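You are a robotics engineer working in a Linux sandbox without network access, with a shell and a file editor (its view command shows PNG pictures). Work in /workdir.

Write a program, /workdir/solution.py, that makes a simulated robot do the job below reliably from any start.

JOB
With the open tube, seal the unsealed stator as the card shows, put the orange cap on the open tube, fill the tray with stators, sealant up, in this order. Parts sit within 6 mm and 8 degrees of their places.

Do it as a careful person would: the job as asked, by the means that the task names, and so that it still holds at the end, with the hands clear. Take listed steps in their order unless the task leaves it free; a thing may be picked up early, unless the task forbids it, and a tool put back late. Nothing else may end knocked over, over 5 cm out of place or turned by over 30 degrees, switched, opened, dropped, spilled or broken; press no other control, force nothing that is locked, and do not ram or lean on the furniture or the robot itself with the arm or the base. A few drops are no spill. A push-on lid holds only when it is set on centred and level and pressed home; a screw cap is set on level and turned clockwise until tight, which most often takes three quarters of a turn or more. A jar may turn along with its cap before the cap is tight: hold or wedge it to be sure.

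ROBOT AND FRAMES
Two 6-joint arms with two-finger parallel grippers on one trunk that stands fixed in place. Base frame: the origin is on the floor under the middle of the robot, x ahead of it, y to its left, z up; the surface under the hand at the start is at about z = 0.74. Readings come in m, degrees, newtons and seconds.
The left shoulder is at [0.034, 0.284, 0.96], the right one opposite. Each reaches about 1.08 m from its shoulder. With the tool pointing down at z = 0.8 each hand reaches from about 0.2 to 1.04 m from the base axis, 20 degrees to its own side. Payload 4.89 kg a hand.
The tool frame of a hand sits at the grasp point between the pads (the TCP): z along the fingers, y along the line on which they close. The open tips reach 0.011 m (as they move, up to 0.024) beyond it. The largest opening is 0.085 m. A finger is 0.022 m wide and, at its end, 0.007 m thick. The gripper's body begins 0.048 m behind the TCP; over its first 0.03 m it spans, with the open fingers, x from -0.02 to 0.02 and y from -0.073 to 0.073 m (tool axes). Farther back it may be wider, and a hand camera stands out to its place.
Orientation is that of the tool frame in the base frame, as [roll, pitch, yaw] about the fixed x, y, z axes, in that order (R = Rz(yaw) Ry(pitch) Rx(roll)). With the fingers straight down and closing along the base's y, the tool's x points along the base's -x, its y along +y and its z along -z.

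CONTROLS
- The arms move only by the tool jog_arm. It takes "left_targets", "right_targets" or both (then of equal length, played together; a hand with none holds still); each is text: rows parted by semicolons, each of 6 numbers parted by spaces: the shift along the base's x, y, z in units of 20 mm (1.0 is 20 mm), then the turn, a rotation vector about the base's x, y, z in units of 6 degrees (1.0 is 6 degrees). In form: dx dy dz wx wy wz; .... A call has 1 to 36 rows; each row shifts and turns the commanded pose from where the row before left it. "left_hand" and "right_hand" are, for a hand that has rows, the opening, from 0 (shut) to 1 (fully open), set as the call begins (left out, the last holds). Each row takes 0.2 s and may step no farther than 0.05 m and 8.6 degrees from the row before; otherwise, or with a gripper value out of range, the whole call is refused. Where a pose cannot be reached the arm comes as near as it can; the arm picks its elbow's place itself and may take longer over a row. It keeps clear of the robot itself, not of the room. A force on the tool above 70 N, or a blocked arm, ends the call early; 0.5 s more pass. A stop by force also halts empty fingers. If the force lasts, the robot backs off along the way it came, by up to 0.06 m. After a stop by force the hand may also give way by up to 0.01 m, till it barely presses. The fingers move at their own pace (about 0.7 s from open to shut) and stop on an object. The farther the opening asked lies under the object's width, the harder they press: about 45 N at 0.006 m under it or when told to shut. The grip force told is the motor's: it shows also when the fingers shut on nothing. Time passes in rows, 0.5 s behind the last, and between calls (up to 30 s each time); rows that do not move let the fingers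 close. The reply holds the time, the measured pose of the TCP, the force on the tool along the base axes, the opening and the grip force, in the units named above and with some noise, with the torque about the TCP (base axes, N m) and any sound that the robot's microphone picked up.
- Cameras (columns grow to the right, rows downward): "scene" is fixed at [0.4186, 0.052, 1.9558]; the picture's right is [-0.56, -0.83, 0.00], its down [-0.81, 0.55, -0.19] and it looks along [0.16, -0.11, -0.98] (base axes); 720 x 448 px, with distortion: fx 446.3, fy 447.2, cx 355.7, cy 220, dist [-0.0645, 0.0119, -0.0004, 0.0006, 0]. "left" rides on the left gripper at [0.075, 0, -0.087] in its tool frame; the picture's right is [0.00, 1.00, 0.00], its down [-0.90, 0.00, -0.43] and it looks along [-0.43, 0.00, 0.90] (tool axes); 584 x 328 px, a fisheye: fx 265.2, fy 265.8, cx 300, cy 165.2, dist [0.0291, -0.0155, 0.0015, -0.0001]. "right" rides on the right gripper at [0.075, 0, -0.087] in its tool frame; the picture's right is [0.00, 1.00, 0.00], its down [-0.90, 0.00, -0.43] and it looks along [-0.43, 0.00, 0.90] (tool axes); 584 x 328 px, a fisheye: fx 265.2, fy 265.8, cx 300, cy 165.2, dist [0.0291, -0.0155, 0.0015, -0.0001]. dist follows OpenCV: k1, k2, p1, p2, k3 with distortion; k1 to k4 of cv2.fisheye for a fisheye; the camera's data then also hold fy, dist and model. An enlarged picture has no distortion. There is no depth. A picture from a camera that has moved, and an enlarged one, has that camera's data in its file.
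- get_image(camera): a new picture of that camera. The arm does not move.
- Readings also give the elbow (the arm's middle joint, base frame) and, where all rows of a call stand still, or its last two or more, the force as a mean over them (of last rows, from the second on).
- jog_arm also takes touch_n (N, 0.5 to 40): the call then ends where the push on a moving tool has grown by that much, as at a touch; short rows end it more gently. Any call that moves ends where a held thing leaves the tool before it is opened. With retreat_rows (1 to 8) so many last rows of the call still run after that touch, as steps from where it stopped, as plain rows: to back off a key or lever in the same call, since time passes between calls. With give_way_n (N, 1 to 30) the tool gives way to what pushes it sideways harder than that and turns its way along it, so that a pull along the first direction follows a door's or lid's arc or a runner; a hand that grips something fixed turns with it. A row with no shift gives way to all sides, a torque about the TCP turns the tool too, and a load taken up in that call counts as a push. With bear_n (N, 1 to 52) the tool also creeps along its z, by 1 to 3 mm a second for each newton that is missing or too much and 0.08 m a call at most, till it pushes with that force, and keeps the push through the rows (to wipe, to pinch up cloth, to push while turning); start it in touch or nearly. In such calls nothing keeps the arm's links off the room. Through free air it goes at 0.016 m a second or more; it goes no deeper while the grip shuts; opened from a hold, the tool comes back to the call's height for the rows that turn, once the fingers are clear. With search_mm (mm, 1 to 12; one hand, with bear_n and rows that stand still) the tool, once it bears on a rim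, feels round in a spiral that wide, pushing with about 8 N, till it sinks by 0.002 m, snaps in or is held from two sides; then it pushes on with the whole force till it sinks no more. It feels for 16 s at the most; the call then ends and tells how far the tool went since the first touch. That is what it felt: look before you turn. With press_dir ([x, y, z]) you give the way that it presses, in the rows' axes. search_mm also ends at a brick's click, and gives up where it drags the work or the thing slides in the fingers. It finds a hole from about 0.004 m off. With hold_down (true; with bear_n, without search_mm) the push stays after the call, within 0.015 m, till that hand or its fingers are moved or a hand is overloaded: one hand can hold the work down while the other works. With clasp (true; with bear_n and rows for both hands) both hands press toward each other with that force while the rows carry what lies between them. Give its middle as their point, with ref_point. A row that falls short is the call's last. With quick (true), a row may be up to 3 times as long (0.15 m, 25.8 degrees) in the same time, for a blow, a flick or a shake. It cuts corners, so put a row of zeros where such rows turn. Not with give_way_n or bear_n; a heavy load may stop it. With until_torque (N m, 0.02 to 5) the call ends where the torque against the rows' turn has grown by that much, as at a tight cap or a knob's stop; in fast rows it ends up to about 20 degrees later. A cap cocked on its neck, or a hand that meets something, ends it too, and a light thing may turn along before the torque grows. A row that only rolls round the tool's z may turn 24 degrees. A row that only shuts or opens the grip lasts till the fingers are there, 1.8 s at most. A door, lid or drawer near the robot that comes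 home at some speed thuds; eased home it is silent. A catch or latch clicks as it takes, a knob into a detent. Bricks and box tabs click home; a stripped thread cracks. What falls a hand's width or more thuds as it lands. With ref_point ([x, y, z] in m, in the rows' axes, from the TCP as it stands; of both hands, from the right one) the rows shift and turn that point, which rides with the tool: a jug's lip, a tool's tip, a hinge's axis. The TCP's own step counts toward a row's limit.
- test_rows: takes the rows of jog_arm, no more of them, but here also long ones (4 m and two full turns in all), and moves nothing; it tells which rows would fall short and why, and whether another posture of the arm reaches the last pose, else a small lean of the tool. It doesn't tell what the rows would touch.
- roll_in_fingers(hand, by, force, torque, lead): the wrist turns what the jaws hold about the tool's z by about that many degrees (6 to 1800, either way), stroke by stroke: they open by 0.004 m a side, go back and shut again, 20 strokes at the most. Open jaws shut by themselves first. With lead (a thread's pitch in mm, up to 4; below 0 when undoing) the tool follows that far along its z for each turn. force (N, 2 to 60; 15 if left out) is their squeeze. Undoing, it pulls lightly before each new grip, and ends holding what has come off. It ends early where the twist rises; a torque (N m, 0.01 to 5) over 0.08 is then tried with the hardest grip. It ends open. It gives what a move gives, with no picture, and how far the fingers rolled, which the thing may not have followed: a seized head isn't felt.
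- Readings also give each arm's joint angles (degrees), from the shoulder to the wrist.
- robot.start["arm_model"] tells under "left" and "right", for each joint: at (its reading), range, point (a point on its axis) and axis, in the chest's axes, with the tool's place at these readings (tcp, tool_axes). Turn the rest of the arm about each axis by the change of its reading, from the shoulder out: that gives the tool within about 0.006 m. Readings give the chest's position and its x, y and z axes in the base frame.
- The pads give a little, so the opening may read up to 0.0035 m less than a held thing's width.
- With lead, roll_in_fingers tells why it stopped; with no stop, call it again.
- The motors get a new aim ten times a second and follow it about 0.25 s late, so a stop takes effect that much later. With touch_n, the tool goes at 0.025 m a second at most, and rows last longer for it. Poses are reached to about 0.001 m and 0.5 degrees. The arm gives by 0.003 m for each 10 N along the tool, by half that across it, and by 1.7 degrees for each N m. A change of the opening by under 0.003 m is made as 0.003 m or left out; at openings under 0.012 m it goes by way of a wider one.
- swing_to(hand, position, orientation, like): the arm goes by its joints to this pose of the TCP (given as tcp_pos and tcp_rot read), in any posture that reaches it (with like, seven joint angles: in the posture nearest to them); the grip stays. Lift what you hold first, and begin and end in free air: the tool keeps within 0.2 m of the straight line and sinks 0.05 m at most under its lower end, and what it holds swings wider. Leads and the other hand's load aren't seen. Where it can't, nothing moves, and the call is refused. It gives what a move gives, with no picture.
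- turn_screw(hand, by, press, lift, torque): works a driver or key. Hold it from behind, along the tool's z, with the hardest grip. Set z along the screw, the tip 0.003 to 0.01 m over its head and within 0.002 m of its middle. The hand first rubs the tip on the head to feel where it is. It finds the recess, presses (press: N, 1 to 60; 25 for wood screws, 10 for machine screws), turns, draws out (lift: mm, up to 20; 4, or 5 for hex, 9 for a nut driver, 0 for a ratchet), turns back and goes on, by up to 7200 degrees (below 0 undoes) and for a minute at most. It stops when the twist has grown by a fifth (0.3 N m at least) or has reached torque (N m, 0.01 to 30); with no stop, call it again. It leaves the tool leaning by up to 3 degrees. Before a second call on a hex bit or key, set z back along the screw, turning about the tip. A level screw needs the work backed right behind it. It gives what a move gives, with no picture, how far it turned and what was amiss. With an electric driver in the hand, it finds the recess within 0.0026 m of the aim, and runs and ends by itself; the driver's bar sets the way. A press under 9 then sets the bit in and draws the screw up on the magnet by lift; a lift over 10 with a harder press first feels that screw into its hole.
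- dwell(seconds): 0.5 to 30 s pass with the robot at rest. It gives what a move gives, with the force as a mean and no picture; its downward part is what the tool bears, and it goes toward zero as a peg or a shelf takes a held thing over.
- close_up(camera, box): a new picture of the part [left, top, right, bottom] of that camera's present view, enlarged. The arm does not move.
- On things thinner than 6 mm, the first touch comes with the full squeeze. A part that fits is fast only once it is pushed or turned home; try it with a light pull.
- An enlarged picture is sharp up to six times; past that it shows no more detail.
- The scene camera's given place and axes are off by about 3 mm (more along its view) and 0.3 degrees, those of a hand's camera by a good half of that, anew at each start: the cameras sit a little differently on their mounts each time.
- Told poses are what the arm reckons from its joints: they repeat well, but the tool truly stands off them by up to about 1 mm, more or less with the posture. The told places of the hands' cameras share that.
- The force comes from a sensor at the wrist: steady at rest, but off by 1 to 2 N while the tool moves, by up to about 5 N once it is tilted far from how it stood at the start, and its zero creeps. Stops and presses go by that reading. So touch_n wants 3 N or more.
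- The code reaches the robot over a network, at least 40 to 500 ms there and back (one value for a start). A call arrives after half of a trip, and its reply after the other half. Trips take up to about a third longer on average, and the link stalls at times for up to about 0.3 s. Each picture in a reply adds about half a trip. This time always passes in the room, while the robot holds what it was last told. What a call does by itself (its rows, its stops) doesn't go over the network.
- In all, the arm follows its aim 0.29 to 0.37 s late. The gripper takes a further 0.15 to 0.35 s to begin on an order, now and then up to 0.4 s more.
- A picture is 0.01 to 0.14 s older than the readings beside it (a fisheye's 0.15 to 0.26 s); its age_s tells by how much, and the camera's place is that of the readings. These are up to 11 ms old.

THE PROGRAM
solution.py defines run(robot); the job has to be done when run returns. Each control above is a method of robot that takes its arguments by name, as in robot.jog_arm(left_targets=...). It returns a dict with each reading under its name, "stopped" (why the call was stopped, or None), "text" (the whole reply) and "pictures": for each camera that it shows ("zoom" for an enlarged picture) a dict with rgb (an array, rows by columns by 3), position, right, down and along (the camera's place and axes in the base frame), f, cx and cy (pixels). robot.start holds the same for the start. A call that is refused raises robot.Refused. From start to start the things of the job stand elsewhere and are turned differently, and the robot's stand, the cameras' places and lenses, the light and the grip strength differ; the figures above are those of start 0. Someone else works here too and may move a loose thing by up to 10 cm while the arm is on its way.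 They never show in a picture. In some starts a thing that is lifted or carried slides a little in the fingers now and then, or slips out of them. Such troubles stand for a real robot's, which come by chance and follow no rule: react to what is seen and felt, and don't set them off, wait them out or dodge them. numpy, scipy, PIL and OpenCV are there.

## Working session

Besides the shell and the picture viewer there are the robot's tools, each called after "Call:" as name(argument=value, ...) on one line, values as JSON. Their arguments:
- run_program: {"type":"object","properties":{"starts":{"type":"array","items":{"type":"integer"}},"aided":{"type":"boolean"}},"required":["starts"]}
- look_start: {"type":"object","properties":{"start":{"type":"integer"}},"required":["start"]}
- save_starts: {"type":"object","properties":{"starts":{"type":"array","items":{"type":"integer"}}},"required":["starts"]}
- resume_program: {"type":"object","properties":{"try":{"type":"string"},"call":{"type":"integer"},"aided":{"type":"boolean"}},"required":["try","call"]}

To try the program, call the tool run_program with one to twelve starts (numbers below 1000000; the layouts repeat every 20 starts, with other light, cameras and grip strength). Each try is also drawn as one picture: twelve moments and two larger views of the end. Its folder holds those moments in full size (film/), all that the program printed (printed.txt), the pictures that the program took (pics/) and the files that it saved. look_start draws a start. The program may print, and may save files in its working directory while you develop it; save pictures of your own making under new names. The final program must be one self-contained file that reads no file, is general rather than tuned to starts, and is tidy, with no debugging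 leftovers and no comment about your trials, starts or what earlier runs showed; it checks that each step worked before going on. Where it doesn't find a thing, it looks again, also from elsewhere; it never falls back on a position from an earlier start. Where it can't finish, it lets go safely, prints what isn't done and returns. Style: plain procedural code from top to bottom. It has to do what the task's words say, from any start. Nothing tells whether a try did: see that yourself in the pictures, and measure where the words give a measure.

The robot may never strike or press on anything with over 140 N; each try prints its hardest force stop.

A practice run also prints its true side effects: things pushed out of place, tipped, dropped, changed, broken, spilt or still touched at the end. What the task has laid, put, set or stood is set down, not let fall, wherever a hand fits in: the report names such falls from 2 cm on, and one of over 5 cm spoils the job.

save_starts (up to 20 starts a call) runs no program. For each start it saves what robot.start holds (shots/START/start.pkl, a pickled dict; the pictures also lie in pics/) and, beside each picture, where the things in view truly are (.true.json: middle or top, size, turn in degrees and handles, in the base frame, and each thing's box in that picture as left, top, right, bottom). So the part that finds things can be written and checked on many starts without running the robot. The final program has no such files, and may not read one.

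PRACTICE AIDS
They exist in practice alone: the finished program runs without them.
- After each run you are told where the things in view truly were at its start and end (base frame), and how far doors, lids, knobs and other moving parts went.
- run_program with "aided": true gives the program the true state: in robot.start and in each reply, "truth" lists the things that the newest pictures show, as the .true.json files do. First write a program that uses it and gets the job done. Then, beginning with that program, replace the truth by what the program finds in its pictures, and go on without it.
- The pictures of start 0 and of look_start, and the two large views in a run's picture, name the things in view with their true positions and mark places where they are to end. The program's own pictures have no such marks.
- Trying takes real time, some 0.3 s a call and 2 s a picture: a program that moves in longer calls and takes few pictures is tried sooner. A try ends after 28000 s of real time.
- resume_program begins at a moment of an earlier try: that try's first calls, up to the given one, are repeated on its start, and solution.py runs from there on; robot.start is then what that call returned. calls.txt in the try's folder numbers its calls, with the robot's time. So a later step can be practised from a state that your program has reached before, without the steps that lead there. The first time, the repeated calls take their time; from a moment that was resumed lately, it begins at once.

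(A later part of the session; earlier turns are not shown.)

```bash
cd /workdir; cat dev/parts/p3c.py dev/parts/p3d.py; cat dev/trace.py dev/resume.py dev/pic.py dev/mont.py dev/vt.py dev/rect.py
```

```text
# Capping

def find_cap():
    """The middle of the cap on the bench, and the way from there to its mouth."""
    for view in outlooks("right", world.cap):
        for points in spot_caps(view, world.cap, 0.4)[:2]:
            place = points.mean(0)
            for _ in range(3):
                move("right", at_height(place, TABLE + 0.22) - attitude(0, -15) @ MOUNT, 0, -15, 0.04)
                found = spot_caps(photo("right", place, 0.06), place, 0.05)
                if not found:
                    break
                before, place = place, found[0].mean(0)
                if apart(before, place) < 0.015:
                    spans, ways = np.linalg.eigh(np.cov(found[0].T))
                    runs = (found[0] - place) @ ways[:, 2]
                    if spans[2] < 4 * spans[1]:
                        return place, -UP
                    return place, -np.sign(np.mean(runs ** 3)) * ways[:, 2]
    raise RuntimeError("the cap was not found")


def take_cap():
    """Take the cap with the right hand; give the yaw and tilt that hold its mouth down, and the mouth's place."""
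    for _ in range(5):
        world.cap, mouthward = find_cap()
        if mouthward[2] < -0.5:
            yaw, tilt, upright = 90, 0, 0
            tcp, mouth = at_height(world.cap, TABLE + 0.035), at_height(world.cap, TABLE)
        else:
            yaw, tilt, upright = bearing(-mouthward), -35, 55
            mouth = at_height(world.cap + 0.0175 * mouthward, TABLE + 0.007)
            tcp = at_height(mouth - 0.026 * mouthward, TABLE + 0.012) - 0.017 * attitude(yaw, tilt)[:, 2]
        if move("right", tcp + 0.035 * UP, yaw, tilt) and lower("right", tcp):
            grip("right", 0.006)
            tcp, axes = tool("right")
            if holds("right") and reading("right", "width") < 0.016 and rise("right", tcp[2] + 0.045):
                return 90, upright, (mouth - tcp) @ axes
        grip("right", 0.04)
    raise RuntimeError("the cap could not be taken")


def fit_cap(views, guess, reach):
    seeds = scatter(guess, [reach, reach, reach, 0.15, 0.15, 0], 5000)
    return fit(views, cap_model, seeds, [0.001, 0.001, 0.001, 0.02, 0.02, 0], 0.002, 0.0003)


def cap_depth():
    """How far down the upright nozzle the cap's mouth lies, or None if the cap is not on it."""
    pose = nozzle()
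    view = photo("left", pose[:3] + 0.025 * pose[3:], 0.04)
    depths = np.arange(0.01, 0.05, 0.0001)
    scores = likeness([view], cap_model, np.array([np.r_[pose[:3] + depth * pose[3:], -pose[3:]] for depth in depths]),
                      0.0005)
    return depths[np.argmax(scores)] if scores.max() > 0.25 else None


def stand_tube():
    """Take the tube and stand it on its tail; tell whether it stands."""
    straddle_tube(10)
    top = at_height(world.tube_home[:3] + 0.085 * world.tube_home[3:], TABLE + 0.17)
    if lift_tube() and rise("left", TABLE + 0.09) and point_nozzle(top + 0.02 * UP, 60, 90):
        point_nozzle(top - 0.006 * UP, 60, 90, step=0.003, touch_n=3)
        watch(top - 0.02 * UP)
        return holds("left") and see_nozzle() is not None
    return False


def slip_cap_on():
    """Bring the cap over the upright nozzle, line them up by both cameras, and slide it on."""
    yaw, tilt, mouth = take_cap()
    offset, tip = attitude(yaw, tilt) @ mouth, nozzle()[:3]
    beside = tip - [0, 0.1, 0]
    route = [at_height(beside, TABLE + 0.05), at_height(beside, tip[2] + 0.014)]
    underway = all(move("right", place - offset, yaw, tilt) and holds("right") for place in route)
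    for _ in range(4):
        if not (underway and holds("left") and move("right", tip + 0.014 * UP - offset, yaw, tilt)):
            break
        tcp = tool("right")[0]
        pose, score = fit_cap([photo(hand, tcp + offset + 0.01 * UP, 0.03) for hand in BASES],
                              np.r_[tcp + offset, UP], 0.006)
        if score < 0.25:
            break
        offset = pose[:3] - tcp
        if apart(pose, tip) < 0.0015:
            lower("right", tip + 0.034 * nozzle()[3:] - offset, 3)
            if (tool("right")[0] + offset)[2] < tip[2] - 0.02:
                grip("right", 0.035)
                rise("right", tip[2] + 0.05)
                return
    if holds("right"):
        for place in route[::-1]:
            move("right", place - offset)
        move("right", at_height(world.cap, TABLE + 0.03) - offset)
        lower("right", at_height(world.cap, TABLE - 0.003) - offset)
        grip("right", 0.035)


def press_cap():
    """Press on the cap with shut fingertips while the bench backs the tube; tell whether it clicked."""
    contact = nozzle()[:3] + 0.028 * UP
    move("right", contact + 0.022 * UP, 90, 0)
    grip("right", 0)
    lower("right", contact - 0.006 * UP)
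    clicked = False
    for _ in range(14):
        jog("right", [row(-0.001 * UP)] * 2)
        clicked = clicked or "snap" in world.readings["text"]
        if clicked or reading("right", "wrist_force")[2] > 48:
            break
    rise("right", contact[2] + 0.04)
    return clicked


def cap_tube():
    world.cap = world.stator[:3] - [0, 0.13, 0]
    for _ in range(5):
        park("right")
        clicked = False
        if stand_tube():
            if cap_depth() is None:
                slip_cap_on()
            clicked = holds("left") and cap_depth() is not None and press_cap()
        park("right")
        rise("left", tool("left")[0][2] + 0.02)
        lay_tube()
        if clicked:
            park("left")
            return
    raise RuntimeError("the cap did not click home")


# Filling the tray

def pocket_of(pose):
    """The pocket in which a stator is seated, or None."""
    gaps = apart(placed(world.tray, POCKETS), pose)
    return int(np.argmin(gaps)) if gaps.min() < 0.01 and pose[2] < TABLE + 0.005 and lean(pose) < 5 else None


def next_pocket(hand):
    """The free pocket that this hand reaches best as against the other."""
    other = "left" if hand == "right" else "right"
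    pockets = placed(world.tray, POCKETS)
    costs = apart(pockets, BASES[hand]) ** 8 - apart(pockets, BASES[other]) ** 8
    return min(set(range(len(POCKETS))) - world.seated, key=lambda pocket: costs[pocket])


def next_stator(hand, duds):
    """A stator for this hand that is not yet seated, strays on the tray first; and the places of those around it."""
    side = 1 if hand == "left" else -1
    for shift in (None, (-0.15, 0.35), (0.1, 0.35), (-0.2, 0)):
        view = see_tray(hand) if shift is None else look_down(hand, world.tray[:2] + np.multiply(shift, [1, side]))
        filled = placed(world.tray, POCKETS)[list(world.seated)]
        found = [(place, score) for place, score in spot_stators(view) if np.all(apart(filled, place) > 0.025)]
        sure = [place for place, score in found if score > 0.48]
        strays = [place for place, _ in found if on_tray(place, -0.01)]
        loose = [place for place in sure if side * (place[1] - world.tray[1] - 0.1) > 0]
        loose.sort(key=lambda place: apart(place, world.tray))
        for place in strays + loose:
            if apart(place, BASES[hand]) < 1 and all(apart(place, dud) > 0.02 for dud in duds):
                return place, [other for other in sure if apart(other, place) > 0.05]
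    return None, []


def take_stator(hand, pose, yaw, tilt):
    """Grip a stator by its rim and lift it clear of the tray; tell whether it is held."""
    along = attitude(yaw, tilt)[:, 2]
    tcp = hub(pose) - 0.009 * along
    if move(hand, tcp - 0.028 * along, yaw, tilt):
        lower(hand, tcp, 5)
        if np.linalg.norm(tool(hand)[0] - tcp) < 0.008:
            grip(hand, 0.072)
            if holds(hand) and reading(hand, "width") > 0.076:
                return rise(hand, max(TABLE + 0.077, tcp[2] + 0.025 + lean(pose) / 1500)) and holds(hand)
    return False


def seat_stator(hand, pose, pocket, tilt):
    """Carry the held stator, whose pose is given in the tool frame, to a pocket and set it down there."""
    centre, across = pose
    for _ in range(4):
        _, yaw, lowest = pocket_stance(hand, pocket, tilt)
        axes, target = attitude(yaw, tilt), placed(world.tray, POCKETS)[pocket]
        if not move(hand, at_height(target - axes @ centre, max(tool(hand)[0][2], TABLE + 0.077)), yaw, tilt):
            return
        tcp, axes = tool(hand)
        guess = np.r_[tcp + axes @ centre - 0.021 * UP, bearing(axes @ across), 0, 0]
        view = photo(hand, hub(guess), 0.06)
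        found, score = fit([view], stator_model, scatter(guess, [0.008, 0.008, 0.005, 15, 15, 15], 5000),
                           [0.001, 0.001, 0.002, 3, 3, 3], 0.002, 0.0003, 600)
        found = found if score > 0.45 else guess
        centre = (hub(found) - tcp) @ axes
        if lean(found) > 8:
            tilt += np.degrees(np.arcsin(frame(found)[:, 2] @ heading(yaw)))
            continue
        shift = target - found[:3]
        move(hand, at_height(tcp + shift, tcp[2] + shift[2] + 0.04))
        lower(hand, at_height(tcp + shift, max(lowest, tcp[2] + shift[2] + 0.002)))
        if not holds(hand):
            return
        if (tool(hand)[0] + axes @ centre)[2] - 0.021 < target[2] + 0.017:
            grip(hand, 0.083)
            rise(hand, TABLE + 0.13)
            view = photo(hand, target + 0.02 * UP, 0.06)
            found, score = free_fit(view, fit_stator(view, target, 0.01)[0])
            if score > 0.5 and pocket_of(found) == pocket:
                world.seated.add(pocket)
            return
        see_tray(hand)
    raise RuntimeError("a stator would not go into its pocket")


def fill_with(hand):
    """Seat every stator that this hand can find."""
    duds = []
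    for _ in range(20):
        place, others = next_stator(hand, duds) if len(world.seated) < len(POCKETS) else (None, [])
        if place is None:
            break
        pocket = next_pocket(hand)
        pose, _ = inspect(hand, place, others, pocket)
        if pose is None:
            duds.append(place)
        elif pocket_of(pose) is not None:
            world.seated.add(pocket_of(pose))
        else:
            yaw, tilt, level = plan_grasp(hand, pose, others, pocket)
            if take_stator(hand, pose, yaw, tilt):
                axes = attitude(yaw, tilt)
                seat_stator(hand, (0.009 * UP, frame(pose)[:, 0] @ axes), pocket, level)
            if pocket not in world.seated:
                near = apart(placed(world.tray, POCKETS), tool(hand)[0]) < 0.1
                world.seated -= set(np.flatnonzero(near))
                grip(hand, OPEN)
    park(hand)


def fill_tray():
    for hand in ("left", "right") * 3:
        fill_with(hand)
        if len(world.seated) == len(POCKETS):
            return
    raise RuntimeError(f"only {len(world.seated)} stators are seated")


# The job

def let_go():
    """Set down whatever a hand still holds, and take both hands away."""
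    for hand in ("right", "left"):
        if holds(hand):
            lower(hand, at_height(tool(hand)[0], TABLE + 0.025), 3)
            grip(hand, OPEN)
        park(hand)


def run(robot):
    steps = [("sealing the stator", seal_stator), ("capping the tube", cap_tube), ("filling the tray", fill_tray)]
    try:
        get_bearings(robot)
        while steps:
            steps[0][1]()
            steps.pop(0)
    except (RuntimeError, robot.Refused) as trouble:
        print(f"Not done: {', '.join(name for name, _ in steps)} ({trouble}).")
        let_go()


# ---- dev trace
import time as _time, functools as _ft, traceback as _tb
np.set_printoptions(precision=4, suppress=True, linewidth=200, legacy='1.25')
_L = []; _N = [0, 0]
def _fmt(x):
    if isinstance(x, dict): return 'view'
    if isinstance(x, (tuple, list)): return '(' + ','.join(_fmt(v) for v in x[:6]) + ')'
    if isinstance(x, (float, np.floating)): return '%.4g' % x
    if callable(x): return x.__name__
    if isinstance(x, np.ndarray) and x.size > 8: return 'arr'
    return str(x)
def _log(s): _L.append('%6.1f #%d %s%s' % (world.readings['clock'] if hasattr(world, 'readings') else 0, _N[1], ' ' * _N[0], s))
def _wrapf(name, enter=False):
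    f = globals()[name]
    @_ft.wraps(f)
    def g(*a, **k):
        if enter: _log('> %s %s' % (name, _fmt(a))); _N[0] += 1
        try: r = f(*a, **k)
        finally:
            if enter: _N[0] -= 1
        if name == 'fit':
            if a[1] is not blot_model and not (a[1] is stator_model and a[4] == 0.003): _log('fit %s %s' % (a[1].__name__, _fmt(r)))
        elif name == 'move':
            h = a[0]; e = (tool(h)[0] - a[1]) * 1000
            _log('move %s %s %s err %s F%s w%.4f g%.1f%s' % (h[0], a[1].round(4), np.round(stance(h)), e.round(1), reading(h, 'wrist_force'), reading(h, 'width'), reading(h, 'gripper_force'), '' if r else ' FAIL'))
        elif name == 'grip':
            h = a[0]; _log('grip %s %.4f w%.4f g%.1f' % (h[0], a[1], reading(h, 'width'), reading(h, 'gripper_force')))
        elif name == 'jog':
            e = [l[:110] for l in world.readings['text'].split('\n') if not l.startswith(('left', 'right', 'chest', 'clock', 'hardest', 'stops so'))]
            if e: _log('NOTE %s' % e)
        else: _log('< %s %s' % (name, _fmt(r)))
        return r
    globals()[name] = g
for _n in 'fit move grip jog plan_grasp bare_joints bead_volume spot_wall cap_depth pocket_of close_on_tube'.split(): _wrapf(_n)
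for _n in 'see_tray inspect find_stator calibrate find_tube lift_tube lay_tube see_nozzle draw_bead dab seal_joints find_cap take_cap stand_tube slip_cap_on press_cap next_stator take_stator seat_stator fill_with seal_stator cap_tube fill_tray'.split(): _wrapf(_n, True)
class _Count:
    def __init__(s, r): s.r = r
    def __getattr__(s, n):
        f = getattr(s.r, n)
        if n in ('start', 'Refused'): return f
        def g(*a, **k):
            _N[1] += 1; return f(*a, **k)
        return g
_run = run
def run(robot):
    try: _run(_Count(robot))
    except BaseException: _L.append(_tb.format_exc()); raise
    finally:
        _log('mount %s' % getattr(world, 'mount_error', None)); open('log.txt', 'w').write('\n'.join(_L) + '\n')

# ---- dev resume helper
import pickle as _pk
def restore(robot, k, **state):
    st = _pk.load(open(f'/workdir/shots/{k}/start.pkl', 'rb'))
    world.robot, world.readings, world.lens = robot, st, {}
    for hand in BASES:
        view, (tcp, axes) = develop(st["pictures"][hand]), tool(hand)
        world.lens[hand] = dict(view, position=(view["position"] - tcp) @ axes, axes=axes.T @ view["axes"])
    world.mount_error = {h: np.zeros(3) for h in BASES}
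    world.readings = robot.dwell(seconds=0.5)
    for n, v in state.items(): setattr(world, n, v)
"""pic.py run call... -> picture files taken by these calls"""
import sys,glob,os
def pics(run):
    calls=[l.split() for l in open(run+'/calls.txt')]
    n=[int(c[0]) for c in calls if c[-1] in('close_up','get_image')]
    F=[f for f in sorted(glob.glob(run+'/pics/*.png'),key=lambda f:int(os.path.basename(f).split('_')[0])) if not os.path.basename(f).startswith('000')]
    return dict(zip(n[len(n)-len(F):],F))
if __name__=='__main__':
    P=pics('/workdir/runs/'+sys.argv[1])
    for c in sys.argv[2:]:
        if '-' in c:
            a,b=map(int,c.split('-')); print(*[f for n,f in P.items() if a<=n<=b])
        else: print(P[max(n for n in P if n<=int(c))])
import sys,cv2,numpy as np,glob
def mont(files,out,cols=3,w=500,h=None,label=True):
    h=h or w
    ims=[]
    for f in files:
        im=cv2.imread(f) if isinstance(f,str) else f
        s=min(w/im.shape[1],h/im.shape[0]);im=cv2.resize(im,None,fx=s,fy=s,interpolation=cv2.INTER_AREA if s<1 else cv2.INTER_CUBIC)
        c=np.zeros((h,w,3),np.uint8);c[:im.shape[0],:im.shape[1]]=im[:h,:w]
        if label and isinstance(f,str):cv2.putText(c,f.split('/')[-1][:-4],(3,14),0,0.45,(0,255,255),1)
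        ims.append(c)
    while len(ims)%cols:ims.append(np.zeros((h,w,3),np.uint8))
    cv2.imwrite(out,np.vstack([np.hstack(ims[i:i+cols]) for i in range(0,len(ims),cols)]))
if __name__=='__main__':
    cols=int(sys.argv[1]);wh=[int(v) for v in sys.argv[2].split('x')]
    mont(sys.argv[3:],'/tmp/m.png',cols,*wh)
import sys;sys.path.insert(0,'/workdir/dev')
from ds import *
import glob as _g,time
for f in ['p1']+sorted(os.path.basename(x)[:-3] for x in _g.glob('/workdir/dev/parts/p2*.py')): exec(open(f'/workdir/dev/parts/{f}.py').read())
def V(run,tag): return [(develop(v),t) for v,t in data(run,tag)]
def near(truth,name,P): return min([t for t in truth if name in t['name'] and ('tray' in name or 'tray' not in t['name'])],key=lambda t:np.linalg.norm(np.array(t['centre'])-P),default=None)
def aim(v,z):
    H,W=v['rgb'].shape[:2];d=v['axes']@[(W/2-v['cx'])/v['f'],(H/2-v['cy'])/v['f'],1];return v['position']+d*(z-v['position'][2])/d[2]
np.set_printoptions(precision=2,suppress=True,linewidth=200)
exec(open('/workdir/dev/vt.py').read())
from pic import pics
def rect(v,pose,R=0.032,z=0.0225,n=500,gain=1.7,mark=True):
    g=plan(np.array([0,0,z]),R,n).transpose(1,0,2)[::-1]
    u=project(v,placed(pose,g.reshape(-1,3))).reshape(n,n,2).astype('f4')
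    im=cv2.convertScaleAbs(cv2.remap(v['rgb'],u,None,cv2.INTER_CUBIC),alpha=gain)
    if mark:
        for j in JOINTS:
            p=polar(*j)[0]/R*n/2;cv2.drawMarker(im,(int(n/2+p[0]),int(n/2-p[1])),(255,0,0),0,8)
    return im
```

```bash
cd /workdir; ls runs | tail -20; grep -n "cap_tube" runs/030_start1/log.txt; awk '/> cap_tube/{f=1} f' runs/030_start1/log.txt | cut -c1-170 | head -120
```

```text
027_start45
027_start46
028_start31
028_start34
028_start36
029_start0
030_start0
030_start1
030_start2
030_start3
031_start0
032_start0
033_start0
034_start0
035_start2
036_start2
037_start1
038_start2
039_start3
040_start2
388: 384.4 #225 > cap_tube ()
 384.4 #225 > cap_tube ()
 388.9 #226  move r [ 0.42   -0.4656  1.08  ] [0. 0.] err [0.4 0.  0.1] F[-0.1  0.1 -0.5] w0.0851 g0.0
 388.9 #226  > stand_tube ()
 390.5 #227   grip l 0.0450 w0.0453 g0.0
 390.5 #227   > find_tube ()
 395.1 #228    move l [ 0.5614 -0.1     1.0595] [  0. -25.] err [-0.6 -0.7 -0.8] F[-0.7  2.3 -1.7] w0.0453 g0.0
 395.1 #229    fit tube_model ([ 0.4804 -0.1531  0.7593  0.048   0.9912 -0.1234],0.5648)
 399.8 #230    move l [ 0.484  -0.0788  0.9   ] [87. -0.] err [0.6 0.  0.9] F[-0.9  0.1  0.1] w0.0453 g0.1
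 399.8 #231    fit tube_model ([ 0.4812 -0.151   0.7593  0.0407  0.989  -0.1419],0.5458)
 399.8 #231   < find_tube [ 0.4812 -0.151   0.7593  0.0407  0.989  -0.1419]
 402.1 #232   move l [ 0.4843 -0.0753  0.8063] [88. 10.] err [-0.1  0.5 -0.8] F[-1.1 -0.4  0.2] w0.0453 g0.1
 405.0 #233   move l [ 0.4843 -0.0753  0.7663] [88. 10.] err [0.1 0.1 0.7] F[-0.7 -0.5 -0.1] w0.0453 g0.2
 405.0 #234   fit nozzle_model ([ 0.4804 -0.1505  0.7593  0.0649  0.9919 -0.1092],0.6271)
 405.0 #234   < bead_volume 3.263
 405.0 #234   > lift_tube ()
 406.9 #235    grip l 0.0261 w0.0297 g8.2
 406.9 #235    < close_on_tube 8.2
 408.3 #236    move l [ 0.4844 -0.0752  0.7971] [88. 10.] err [-0.6 -0.6 -0.7] F[-0.7 -0.1 -0.7] w0.0297 g8.4
 408.3 #236   < lift_tube True
 409.8 #237   move l [ 0.4838 -0.0758  0.83  ] [88. 10.] err [0.  0.1 0.6] F[-0.7 -0.2 -0.8] w0.0297 g8.4
 413.6 #238   move l [ 0.4941 -0.0532  0.8558] [ 60. -74.] err [ 0.2 -0.4 -0.9] F[1.4 4.2 0.1] w0.0297 g8.4
 416.0 #239   NOTE ['stopped in row 8 (left hand): the force on the tool changed by as much as was asked; the commanded pose now li']
 416.0 #239   move l [ 0.4941 -0.0532  0.8298] [ 60. -74.] err [ 0.4 -0.5  7.4] F[1.6 4.4 0.6] w0.0297 g8.1 FAIL
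 420.9 #240   move r [ 0.5521 -0.1813  1.0669] [120.  20.] err [-0.   0.2  0.6] F[-0.1 -0.2 -0.3] w0.0851 g0.1
 420.9 #240   > see_nozzle ()
 420.9 #242    fit nozzle_model ([ 0.4859 -0.0676  0.914   0.0056  0.0062 -1.    ],0.6897)
 420.9 #242    < bead_volume 2.855
 420.9 #242   < see_nozzle 2.855
 420.9 #242  < stand_tube True
 420.9 #243  < cap_depth None
 420.9 #243  > slip_cap_on ()
 420.9 #243   > take_cap ()
 420.9 #243    > find_cap ()
 427.3 #244     move r [ 0.5861 -0.3558  1.0595] [  0. -25.] err [-0.2 -0.   0.5] F[-0.7  0.  -0.4] w0.0851 g0.1
 430.2 #246     move r [ 0.4911 -0.3689  0.8566] [  0. -15.] err [-0.4 -0.8  0.3] F[-0.3 -0.1  0. ] w0.0396 g0.0
 430.2 #247    < find_cap ([ 0.4418 -0.369   0.75  ],[-0. -0. -1.])
 434.6 #248    move r [ 0.4418 -0.369   0.81  ] [90. -0.] err [ 0.7  1.3 -1.3] F[ 0.   0.5 -0.2] w0.0396 g0.3
 437.2 #249    move r [ 0.4418 -0.369   0.775 ] [90. -0.] err [0.2 0.1 0.3] F[ 0.   0.2 -0.1] w0.0396 g0.1
 438.9 #250    grip r 0.0060 w0.0124 g13.8
 440.5 #251    move r [ 0.442  -0.3689  0.8203] [90. -0.] err [-0.7  0.1  0.2] F[ 0.   0.3 -0.3] w0.0124 g13.6
 440.5 #251   < take_cap (90,0,[0.     0.0002 0.0353])
 443.0 #252   move r [ 0.4859 -0.1677  0.8253] [90.  0.] err [ 0.4 -0.4  0.1] F[ 0.   0.  -0.2] w0.0124 g13.4
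 445.0 #253   move r [ 0.4859 -0.1677  0.9633] [90.  0.] err [-0.4 -0.4 -0.2] F[-0.2  0.2 -0.4] w0.0124 g13.2
 446.9 #254   move r [ 0.4859 -0.0677  0.9633] [90.  0.] err [-0.3  1.   0.3] F[-0.3 -0.1 -0.5] w0.0124 g13.3
 446.9 #256   fit cap_model ([ 0.4853 -0.0621  0.9185 -0.0015  0.0899  0.9959],0.2879)
 449.3 #257   move r [ 0.4861 -0.0722  0.973 ] [90.  0.] err [-0.1 -0.1 -0.4] F[-0.5  0.5 -0.5] w0.0124 g13.6
 449.3 #259   fit cap_model ([ 0.4853 -0.0667  0.9264 -0.0023  0.1112  0.9938],0.2774)
 452.6 #260   NOTE ['stopped in row 8 (right hand): the force on the tool changed by as much as was asked; the commanded pose now l']
 452.6 #260   move r [ 0.4866 -0.0731  0.9262] [90. -0.] err [ 0.4 -0.1 19.8] F[-0.1  0.  -0.2] w0.0120 g13.2 FAIL
 454.0 #261   move r [ 0.4865 -0.0733  0.9742] [90.  0.] err [ 0.3 -0.1  0.7] F[-0.2  0.1 -0.2] w0.0120 g13.2
 454.0 #263   fit cap_model ([ 0.4863 -0.0657  0.9289 -0.0073 -0.025   0.9997],0.2502)
 456.3 #264   move r [ 0.4862 -0.0754  0.974 ] [90.  0.] err [ 0.3 -0.3 -0.2] F[ 0.1  0.2 -0.1] w0.0120 g12.9
 456.3 #266   fit cap_model ([ 0.4858 -0.0688  0.9288 -0.0073 -0.042   0.9991],0.2459)
 459.1 #267   move r [ 0.4862 -0.1754  0.974 ] [90.  0.] err [-0.5  0.1 -0. ] F[ 0.1  0.5 -0.1] w0.0120 g13.0
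 461.1 #268   move r [ 0.4862 -0.1754  0.836 ] [90. -0.] err [-0.4  0.1  0.4] F[ 0.  -0.1 -0.3] w0.0120 g13.4
 463.6 #269   move r [ 0.4422 -0.3767  0.816 ] [90. -0.] err [-0.  -0.1 -0. ] F[ 0.   0.4 -0.3] w0.0120 g13.2
 466.2 #270   move r [ 0.4422 -0.3767  0.783 ] [90. -0.] err [ 0.2 -0.   0.2] F[-0.2  0.2  0. ] w0.0120 g13.1
 467.7 #271   grip r 0.0350 w0.0347 g0.0
 467.7 #271  < slip_cap_on None
 467.7 #272  < cap_depth None
 469.9 #273  move r [ 0.4424 -0.3767  0.87  ] [90. -0.] err [-0.2  0.  -0.2] F[-0.3  0.3 -0.2] w0.0347 g0.1
 473.7 #274  move r [ 0.42   -0.4656  1.08  ] [-0. -0.] err [-0.5  0.9 -0.4] F[-0.1  0.3 -0.5] w0.0851 g0.1
 475.1 #275  move l [ 0.4946 -0.0537  0.8575] [ 60. -74.] err [0.1 0.  0. ] F[ 1.1  4.  -0.1] w0.0297 g7.7
 475.1 #275  > lay_tube ()
 479.0 #276   move l [ 0.4858 -0.0735  0.7969] [86.  9.] err [-0.1  0.7 -0.1] F[-0.8 -0.3 -0.3] w0.0297 g8.7
 481.8 #277   NOTE ['stopped in row 10 (left hand): the force on the tool changed by as much as was asked; the commanded pose now l']
 481.8 #277   move l [ 0.4858 -0.0735  0.7669] [86. 10.] err [-0.3 -0.   0.3] F[-0.9 -0.2  0.9] w0.0297 g8.7 FAIL
 483.6 #278   grip l 0.0450 w0.0453 g0.1
 483.6 #278  < lay_tube None
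 485.1 #279  move r [ 0.42   -0.4656  1.08  ] [-0. -0.] err [-0.2 -0.2 -0.3] F[ 0.1 -0.2 -0.3] w0.0851 g0.0
 485.1 #279  > stand_tube ()
 485.1 #280   fit nozzle_model ([ 0.4794 -0.149   0.7593  0.0768  0.9905 -0.1145],0.6326)
 485.1 #280   < bead_volume 2.855
 485.1 #280   > lift_tube ()
 487.0 #281    grip l 0.0263 w0.0297 g8.1
 487.0 #281    < close_on_tube 8.1
 488.4 #282    move l [ 0.4855 -0.0735  0.7972] [86. 10.] err [-0.2  0.2  0.1] F[-0.7 -0.4 -0.7] w0.0297 g8.1
 488.4 #282   < lift_tube True
 489.9 #283   move l [ 0.4853 -0.0733  0.83  ] [86. 10.] err [-0.1  0.1 -0.2] F[-0.4 -0.3 -0.8] w0.0297 g7.6
 493.8 #284   move l [ 0.4943 -0.0531  0.8555] [ 60. -75.] err [ 0.6 -0.9  0.3] F[1.4 4.3 0.1] w0.0297 g8.1
 496.3 #285   NOTE ['stopped in row 9 (left hand): the force on the tool changed by as much as was asked; the commanded pose now li']
 496.3 #285   move l [ 0.4943 -0.0531  0.8295] [ 60. -75.] err [ 0.1 -0.2  7.5] F[1.6 4.  1. ] w0.0297 g8.5 FAIL
 501.1 #286   move r [ 0.5521 -0.1813  1.0669] [120.  20.] err [0.8 0.2 0.2] F[-0.2 -0.1 -0.4] w0.0851 g0.0
 501.1 #286   > see_nozzle ()
 501.1 #288    fit nozzle_model ([ 0.4863 -0.0682  0.9136 -0.0048  0.0208 -0.9998],0.6713)
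 501.1 #288    < bead_volume 2.855
 501.1 #288   < see_nozzle 2.855
 501.1 #288  < stand_tube True
 501.1 #289  < cap_depth None
 501.1 #289  > slip_cap_on ()
 501.1 #289   > take_cap ()
 501.1 #289    > find_cap ()
 507.5 #290     move r [ 0.523  -0.369   1.0595] [ -0. -25.] err [-0.4 -0.5  0.1] F[-0.5  0.1  0. ] w0.0851 g0.1
 510.4 #292     move r [ 0.4915 -0.3747  0.8566] [ -0. -15.] err [-0.1 -0.1  0.1] F[-0.5 -0.4  0.1] w0.0400 g0.0
 510.4 #293    < find_cap ([ 0.4419 -0.3746  0.75  ],[-0. -0. -1.])
 514.8 #294    move r [ 0.4419 -0.3746  0.81  ] [90. -0.] err [0.5 0.1 0.2] F[-0.2  0.   0.1] w0.0400 g0.0
 517.6 #295    move r [ 0.4419 -0.3746  0.775 ] [90. -0.] err [-0.2 -0.  -0.1] F[-0.3 -0.2  0. ] w0.0400 g0.1
 519.9 #296    grip r 0.0060 w0.0120 g21.8
 521.5 #297    move r [ 0.4418 -0.3746  0.8199] [90. -0.] err [-0.3  0.   0.7] F[-0.4 -0.1 -0.1] w0.0120 g21.7
 521.5 #297   < take_cap (90,0,[-0.0002 -0.0002  0.0349])
 524.0 #298   move r [ 0.486  -0.1684  0.8249] [90.  0.] err [-0.2  0.4 -0.4] F[-0.1  0.   0.1] w0.0120 g21.6
 526.0 #299   move r [ 0.486  -0.1684  0.9625] [90.  0.] err [-0.3 -0.6 -0.1] F[-0.3  0.  -0.2] w0.0120 g22.3
 527.9 #300   move r [ 0.486  -0.0684  0.9625] [90.  0.] err [0.1 0.4 0.2] F[-0.3 -0.1  0. ] w0.0120 g21.4
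 527.9 #302   fit cap_model ([ 0.4854 -0.0634  0.9177 -0.0035  0.1795  0.9838],0.2841)
 530.2 #303   move r [ 0.4869 -0.0728  0.9726] [90.  0.] err [ 0.3 -0.7 -0.5] F[-0.2  0.1 -0.3] w0.0120 g21.7
 530.2 #305   fit cap_model ([ 0.4865 -0.0663  0.9233 -0.003   0.1331  0.9911],0.281)
 532.6 #306   move r [ 0.4868 -0.0755  0.9764] [90.  0.] err [-0.   0.7 -0. ] F[-0.1  0.1 -0.2] w0.0120 g22.1
 532.6 #308   fit cap_model ([ 0.4863 -0.0671  0.9268 -0.0033  0.1278  0.9918],0.2801)
 536.0 #309   NOTE ['stopped in row 9 (right hand): the force on the tool changed by as much as was asked; the commanded pose now l']
 536.0 #309   move r [ 0.4865 -0.0753  0.9292] [90.  0.] err [ 0.3  0.7 16.3] F[-0.2  0.  -0.2] w0.0120 g21.7 FAIL
 537.4 #310   move r [ 0.4866 -0.076   0.9772] [90.  0.] err [-0.6 -0.8  0.6] F[-0.4  0.2 -0.1] w0.0120 g21.8
 537.4 #312   fit cap_model ([ 0.4854 -0.0698  0.9303  0.0114  0.1332  0.991 ],0.2772)
 540.1 #313   move r [ 0.4868 -0.1753  0.9751] [90.  0.] err [ 0.5  0.1 -0.1] F[-0.2  0.5 -0.2] w0.0120 g22.2
 542.2 #314   move r [ 0.4868 -0.1753  0.8375] [90.  0.] err [ 0.5  0.5 -0.2] F[-0.5  0.2 -0.1] w0.0120 g21.8
 544.6 #315   move r [ 0.4425 -0.3816  0.8175] [90.  0.] err [-0.8 -0.2  0.2] F[-0.5  0.1  0. ] w0.0120 g22.5
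 547.3 #316   move r [ 0.4425 -0.3816  0.7845] [90.  0.] err [-0.2 -0.1  0.2] F[-0.5  0.1  0.1] w0.0120 g21.9
 549.0 #317   grip r 0.0350 w0.0352 g0.0
 549.0 #317  < slip_cap_on None
 549.0 #318  < cap_depth None
 551.2 #319  move r [ 0.4423 -0.3817  0.87  ] [90.  0.] err [ 0.1  0.1 -0.1] F[-0.1  0.2 -0.4] w0.0352 g0.0
```

View /workdir/start0/pics/000_scene.png

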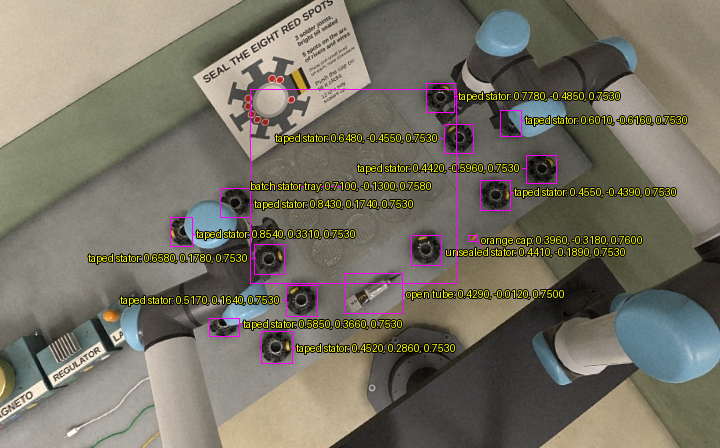

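```bash
cd /workdir; python3 dev/mont.py 4 400x400 $(python3 dev/pic.py 030_start1 255-256) $(python3 dev/pic.py 030_start1 258-259) $(python3 dev/pic.py 030_start1 247) $(python3 dev/pic.py 030_start1 243) ; awk '/> cap_tube/{f=1} f' runs/030_start2/log.txt | cut -c1-170 | sed -n 20,75p
```

```text
 419.8 #255    < close_on_tube 7.4
 421.2 #256    move l [0.4562 0.0866 0.7966] [98. 10.] err [-1.1 -0.6 -0.2] F[ 0.4  0.7 -0.8] w0.0284 g8.0
 421.2 #256   < lift_tube True
 422.6 #257   move l [0.4551 0.086  0.83  ] [98. 10.] err [0.7 0.8 0.1] F[ 0.7  0.3 -1.4] w0.0284 g8.5
 426.5 #258   move l [0.4623 0.1099 0.8569] [ 60. -74.] err [0.3 0.5 0. ] F[-4.1  1.7 -1.3] w0.0284 g7.9
 428.9 #259   NOTE ['stopped in row 9 (left hand): the force on the tool changed by as much as was asked; the commanded pose now li']
 428.9 #259   move l [0.4623 0.1099 0.8309] [ 60. -74.] err [ 0.3 -0.7  7.3] F[-4.8  2.5 -1.4] w0.0284 g8.0 FAIL
 433.6 #260   move r [ 0.5209 -0.0176  1.0669] [120.  20.] err [-1.   0.8  0.5] F[ 1.1  0.5 -0.5] w0.0853 g0.2
 433.6 #260   > see_nozzle ()
 433.6 #262    fit nozzle_model ([ 0.4547  0.096   0.9131  0.0103 -0.0294 -0.9995],0.5728)
 433.6 #262    < bead_volume 2.145
 433.6 #262   < see_nozzle 2.145
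 433.6 #262  < stand_tube True
 433.6 #263  < cap_depth None
 433.6 #263  > slip_cap_on ()
 433.6 #263   > take_cap ()
 433.6 #263    > find_cap ()
 439.4 #264     move r [ 0.5307 -0.3934  1.0595] [  0. -25.] err [ 0.6 -0.2  0.7] F[0.1 0.3 0. ] w0.0853 g0.0
 442.1 #266     move r [ 0.5243 -0.2076  0.8566] [ -0. -15.] err [-0.3  1.1 -0.3] F[ 0.1 -0.3 -0.2] w0.0400 g0.1
 442.1 #267    < find_cap ([ 0.4763 -0.2079  0.75  ],[-0. -0. -1.])
 446.3 #268    move r [ 0.4763 -0.2079  0.81  ] [90.  0.] err [ 0.5 -0.3 -0.2] F[ 0.5  0.1 -0.1] w0.0400 g0.1
 448.8 #269    move r [ 0.4763 -0.2079  0.775 ] [90. -0.] err [-0.1 -0.4 -0.1] F[ 0.   0.  -0.2] w0.0400 g0.0
 451.0 #270    grip r 0.0060 w0.0119 g24.0
 452.6 #271    move r [ 0.4762 -0.2083  0.82  ] [90. -0.] err [-0.1 -0.2  0.4] F[ 0.1  0.  -0.6] w0.0119 g23.9
 452.6 #271   < take_cap (90,0,[-0.0005 -0.0001  0.035 ])
 455.0 #272   move r [ 0.4546 -0.0046  0.825 ] [90.  0.] err [-0.2  0.4 -0.4] F[-0.1  0.  -0.4] w0.0119 g24.2
 456.9 #273   move r [ 0.4546 -0.0046  0.9622] [90.  0.] err [0.2 0.2 0.4] F[ 0.1  0.3 -0.5] w0.0119 g24.4
 458.7 #274   move r [0.4546 0.0954 0.9622] [90. -0.] err [-0.3  0.  -0.4] F[-0.1  0.1 -0.1] w0.0119 g23.7
 458.7 #276   fit cap_model ([ 0.4544  0.0957  0.9277 -0.0005 -0.0031  1.    ],0.3382)
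 462.4 #277   move r [0.4549 0.0946 0.9133] [90. -0.] err [ 0.3 -0.2  0.7] F[ 0.1  0.1 -0.2] w0.0119 g24.2
 464.0 #278   grip r 0.0350 w0.0351 g0.0
 465.5 #279   move r [0.4552 0.0944 0.9632] [90. -0.] err [-0.2  0.1 -0.1] F[ 0.1  0.4 -0.9] w0.0351 g0.1
 465.5 #279  < slip_cap_on None
 465.5 #280  < cap_depth 0.0364
 465.5 #280  > press_cap ()
 467.1 #281   move r [0.4547 0.0958 0.9631] [90.  0.] err [ 0.7 -0.2  0. ] F[-0.2  0.3 -0.4] w0.0351 g0.0
 468.6 #282   grip r 0.0000 w0.0000 g27.6
 470.7 #283   NOTE ['stopped in row 7 (right hand): the force on the tool changed by as much as was asked; the commanded pose now l']
 470.7 #283   move r [0.4547 0.0958 0.9351] [90.  0.] err [ 0.3 -0.6  4.4] F[-0.2  0.2  0.7] w0.0000 g27.9 FAIL
 478.9 #290   NOTE ['heard: snap']
 480.4 #291   move r [0.456  0.0965 0.9811] [90. -0.] err [ -1.5  -0.9 -12.5] F[-0.3  0.4 -0.5] w0.0000 g26.9 FAIL
 480.4 #291  < press_cap True
 484.2 #292  move r [ 0.42   -0.3733  1.08  ] [-0.  0.] err [-1.  -0.7  0.2] F[ 0.2  0.2 -0.4] w0.0853 g0.0
 485.6 #293  move l [0.4627 0.1092 0.8585] [ 60. -74.] err [0.2 0.1 0. ] F[-3.5  1.9 -1.2] w0.0284 g8.4
 485.6 #293  > lay_tube ()
 489.5 #294   move l [0.4561 0.0882 0.7986] [98. 11.] err [-0.7  0.1  0. ] F[ 0.8  0.  -0.9] w0.0284 g7.6
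 492.3 #295   move l [0.4561 0.0882 0.7686] [98. 11.] err [ 0.5 -0.3 -1.1] F[ 1.2  0.7 -0.7] w0.0284 g7.8
 493.7 #296   grip l 0.0450 w0.0447 g0.0
 493.7 #296  < lay_tube None
 495.4 #297  move l [0.4566 0.0879 0.87  ] [98. 11.] err [-0.1  0.5 -0.3] F[ 1.1  0.6 -1. ] w0.0447 g0.2
 499.6 #298  move l [0.42 0.5  1.08] [ 0. -0.] err [ 0.1 -0.5  0.1] F[ 0.9  0.  -0.3] w0.0847 g0.0
 499.6 #298 < cap_tube None
 499.6 #298 > fill_tray ()
 499.6 #298  > fill_with (left)
 499.6 #298   > next_stator (left,())
 499.6 #298    > see_tray (left)
```

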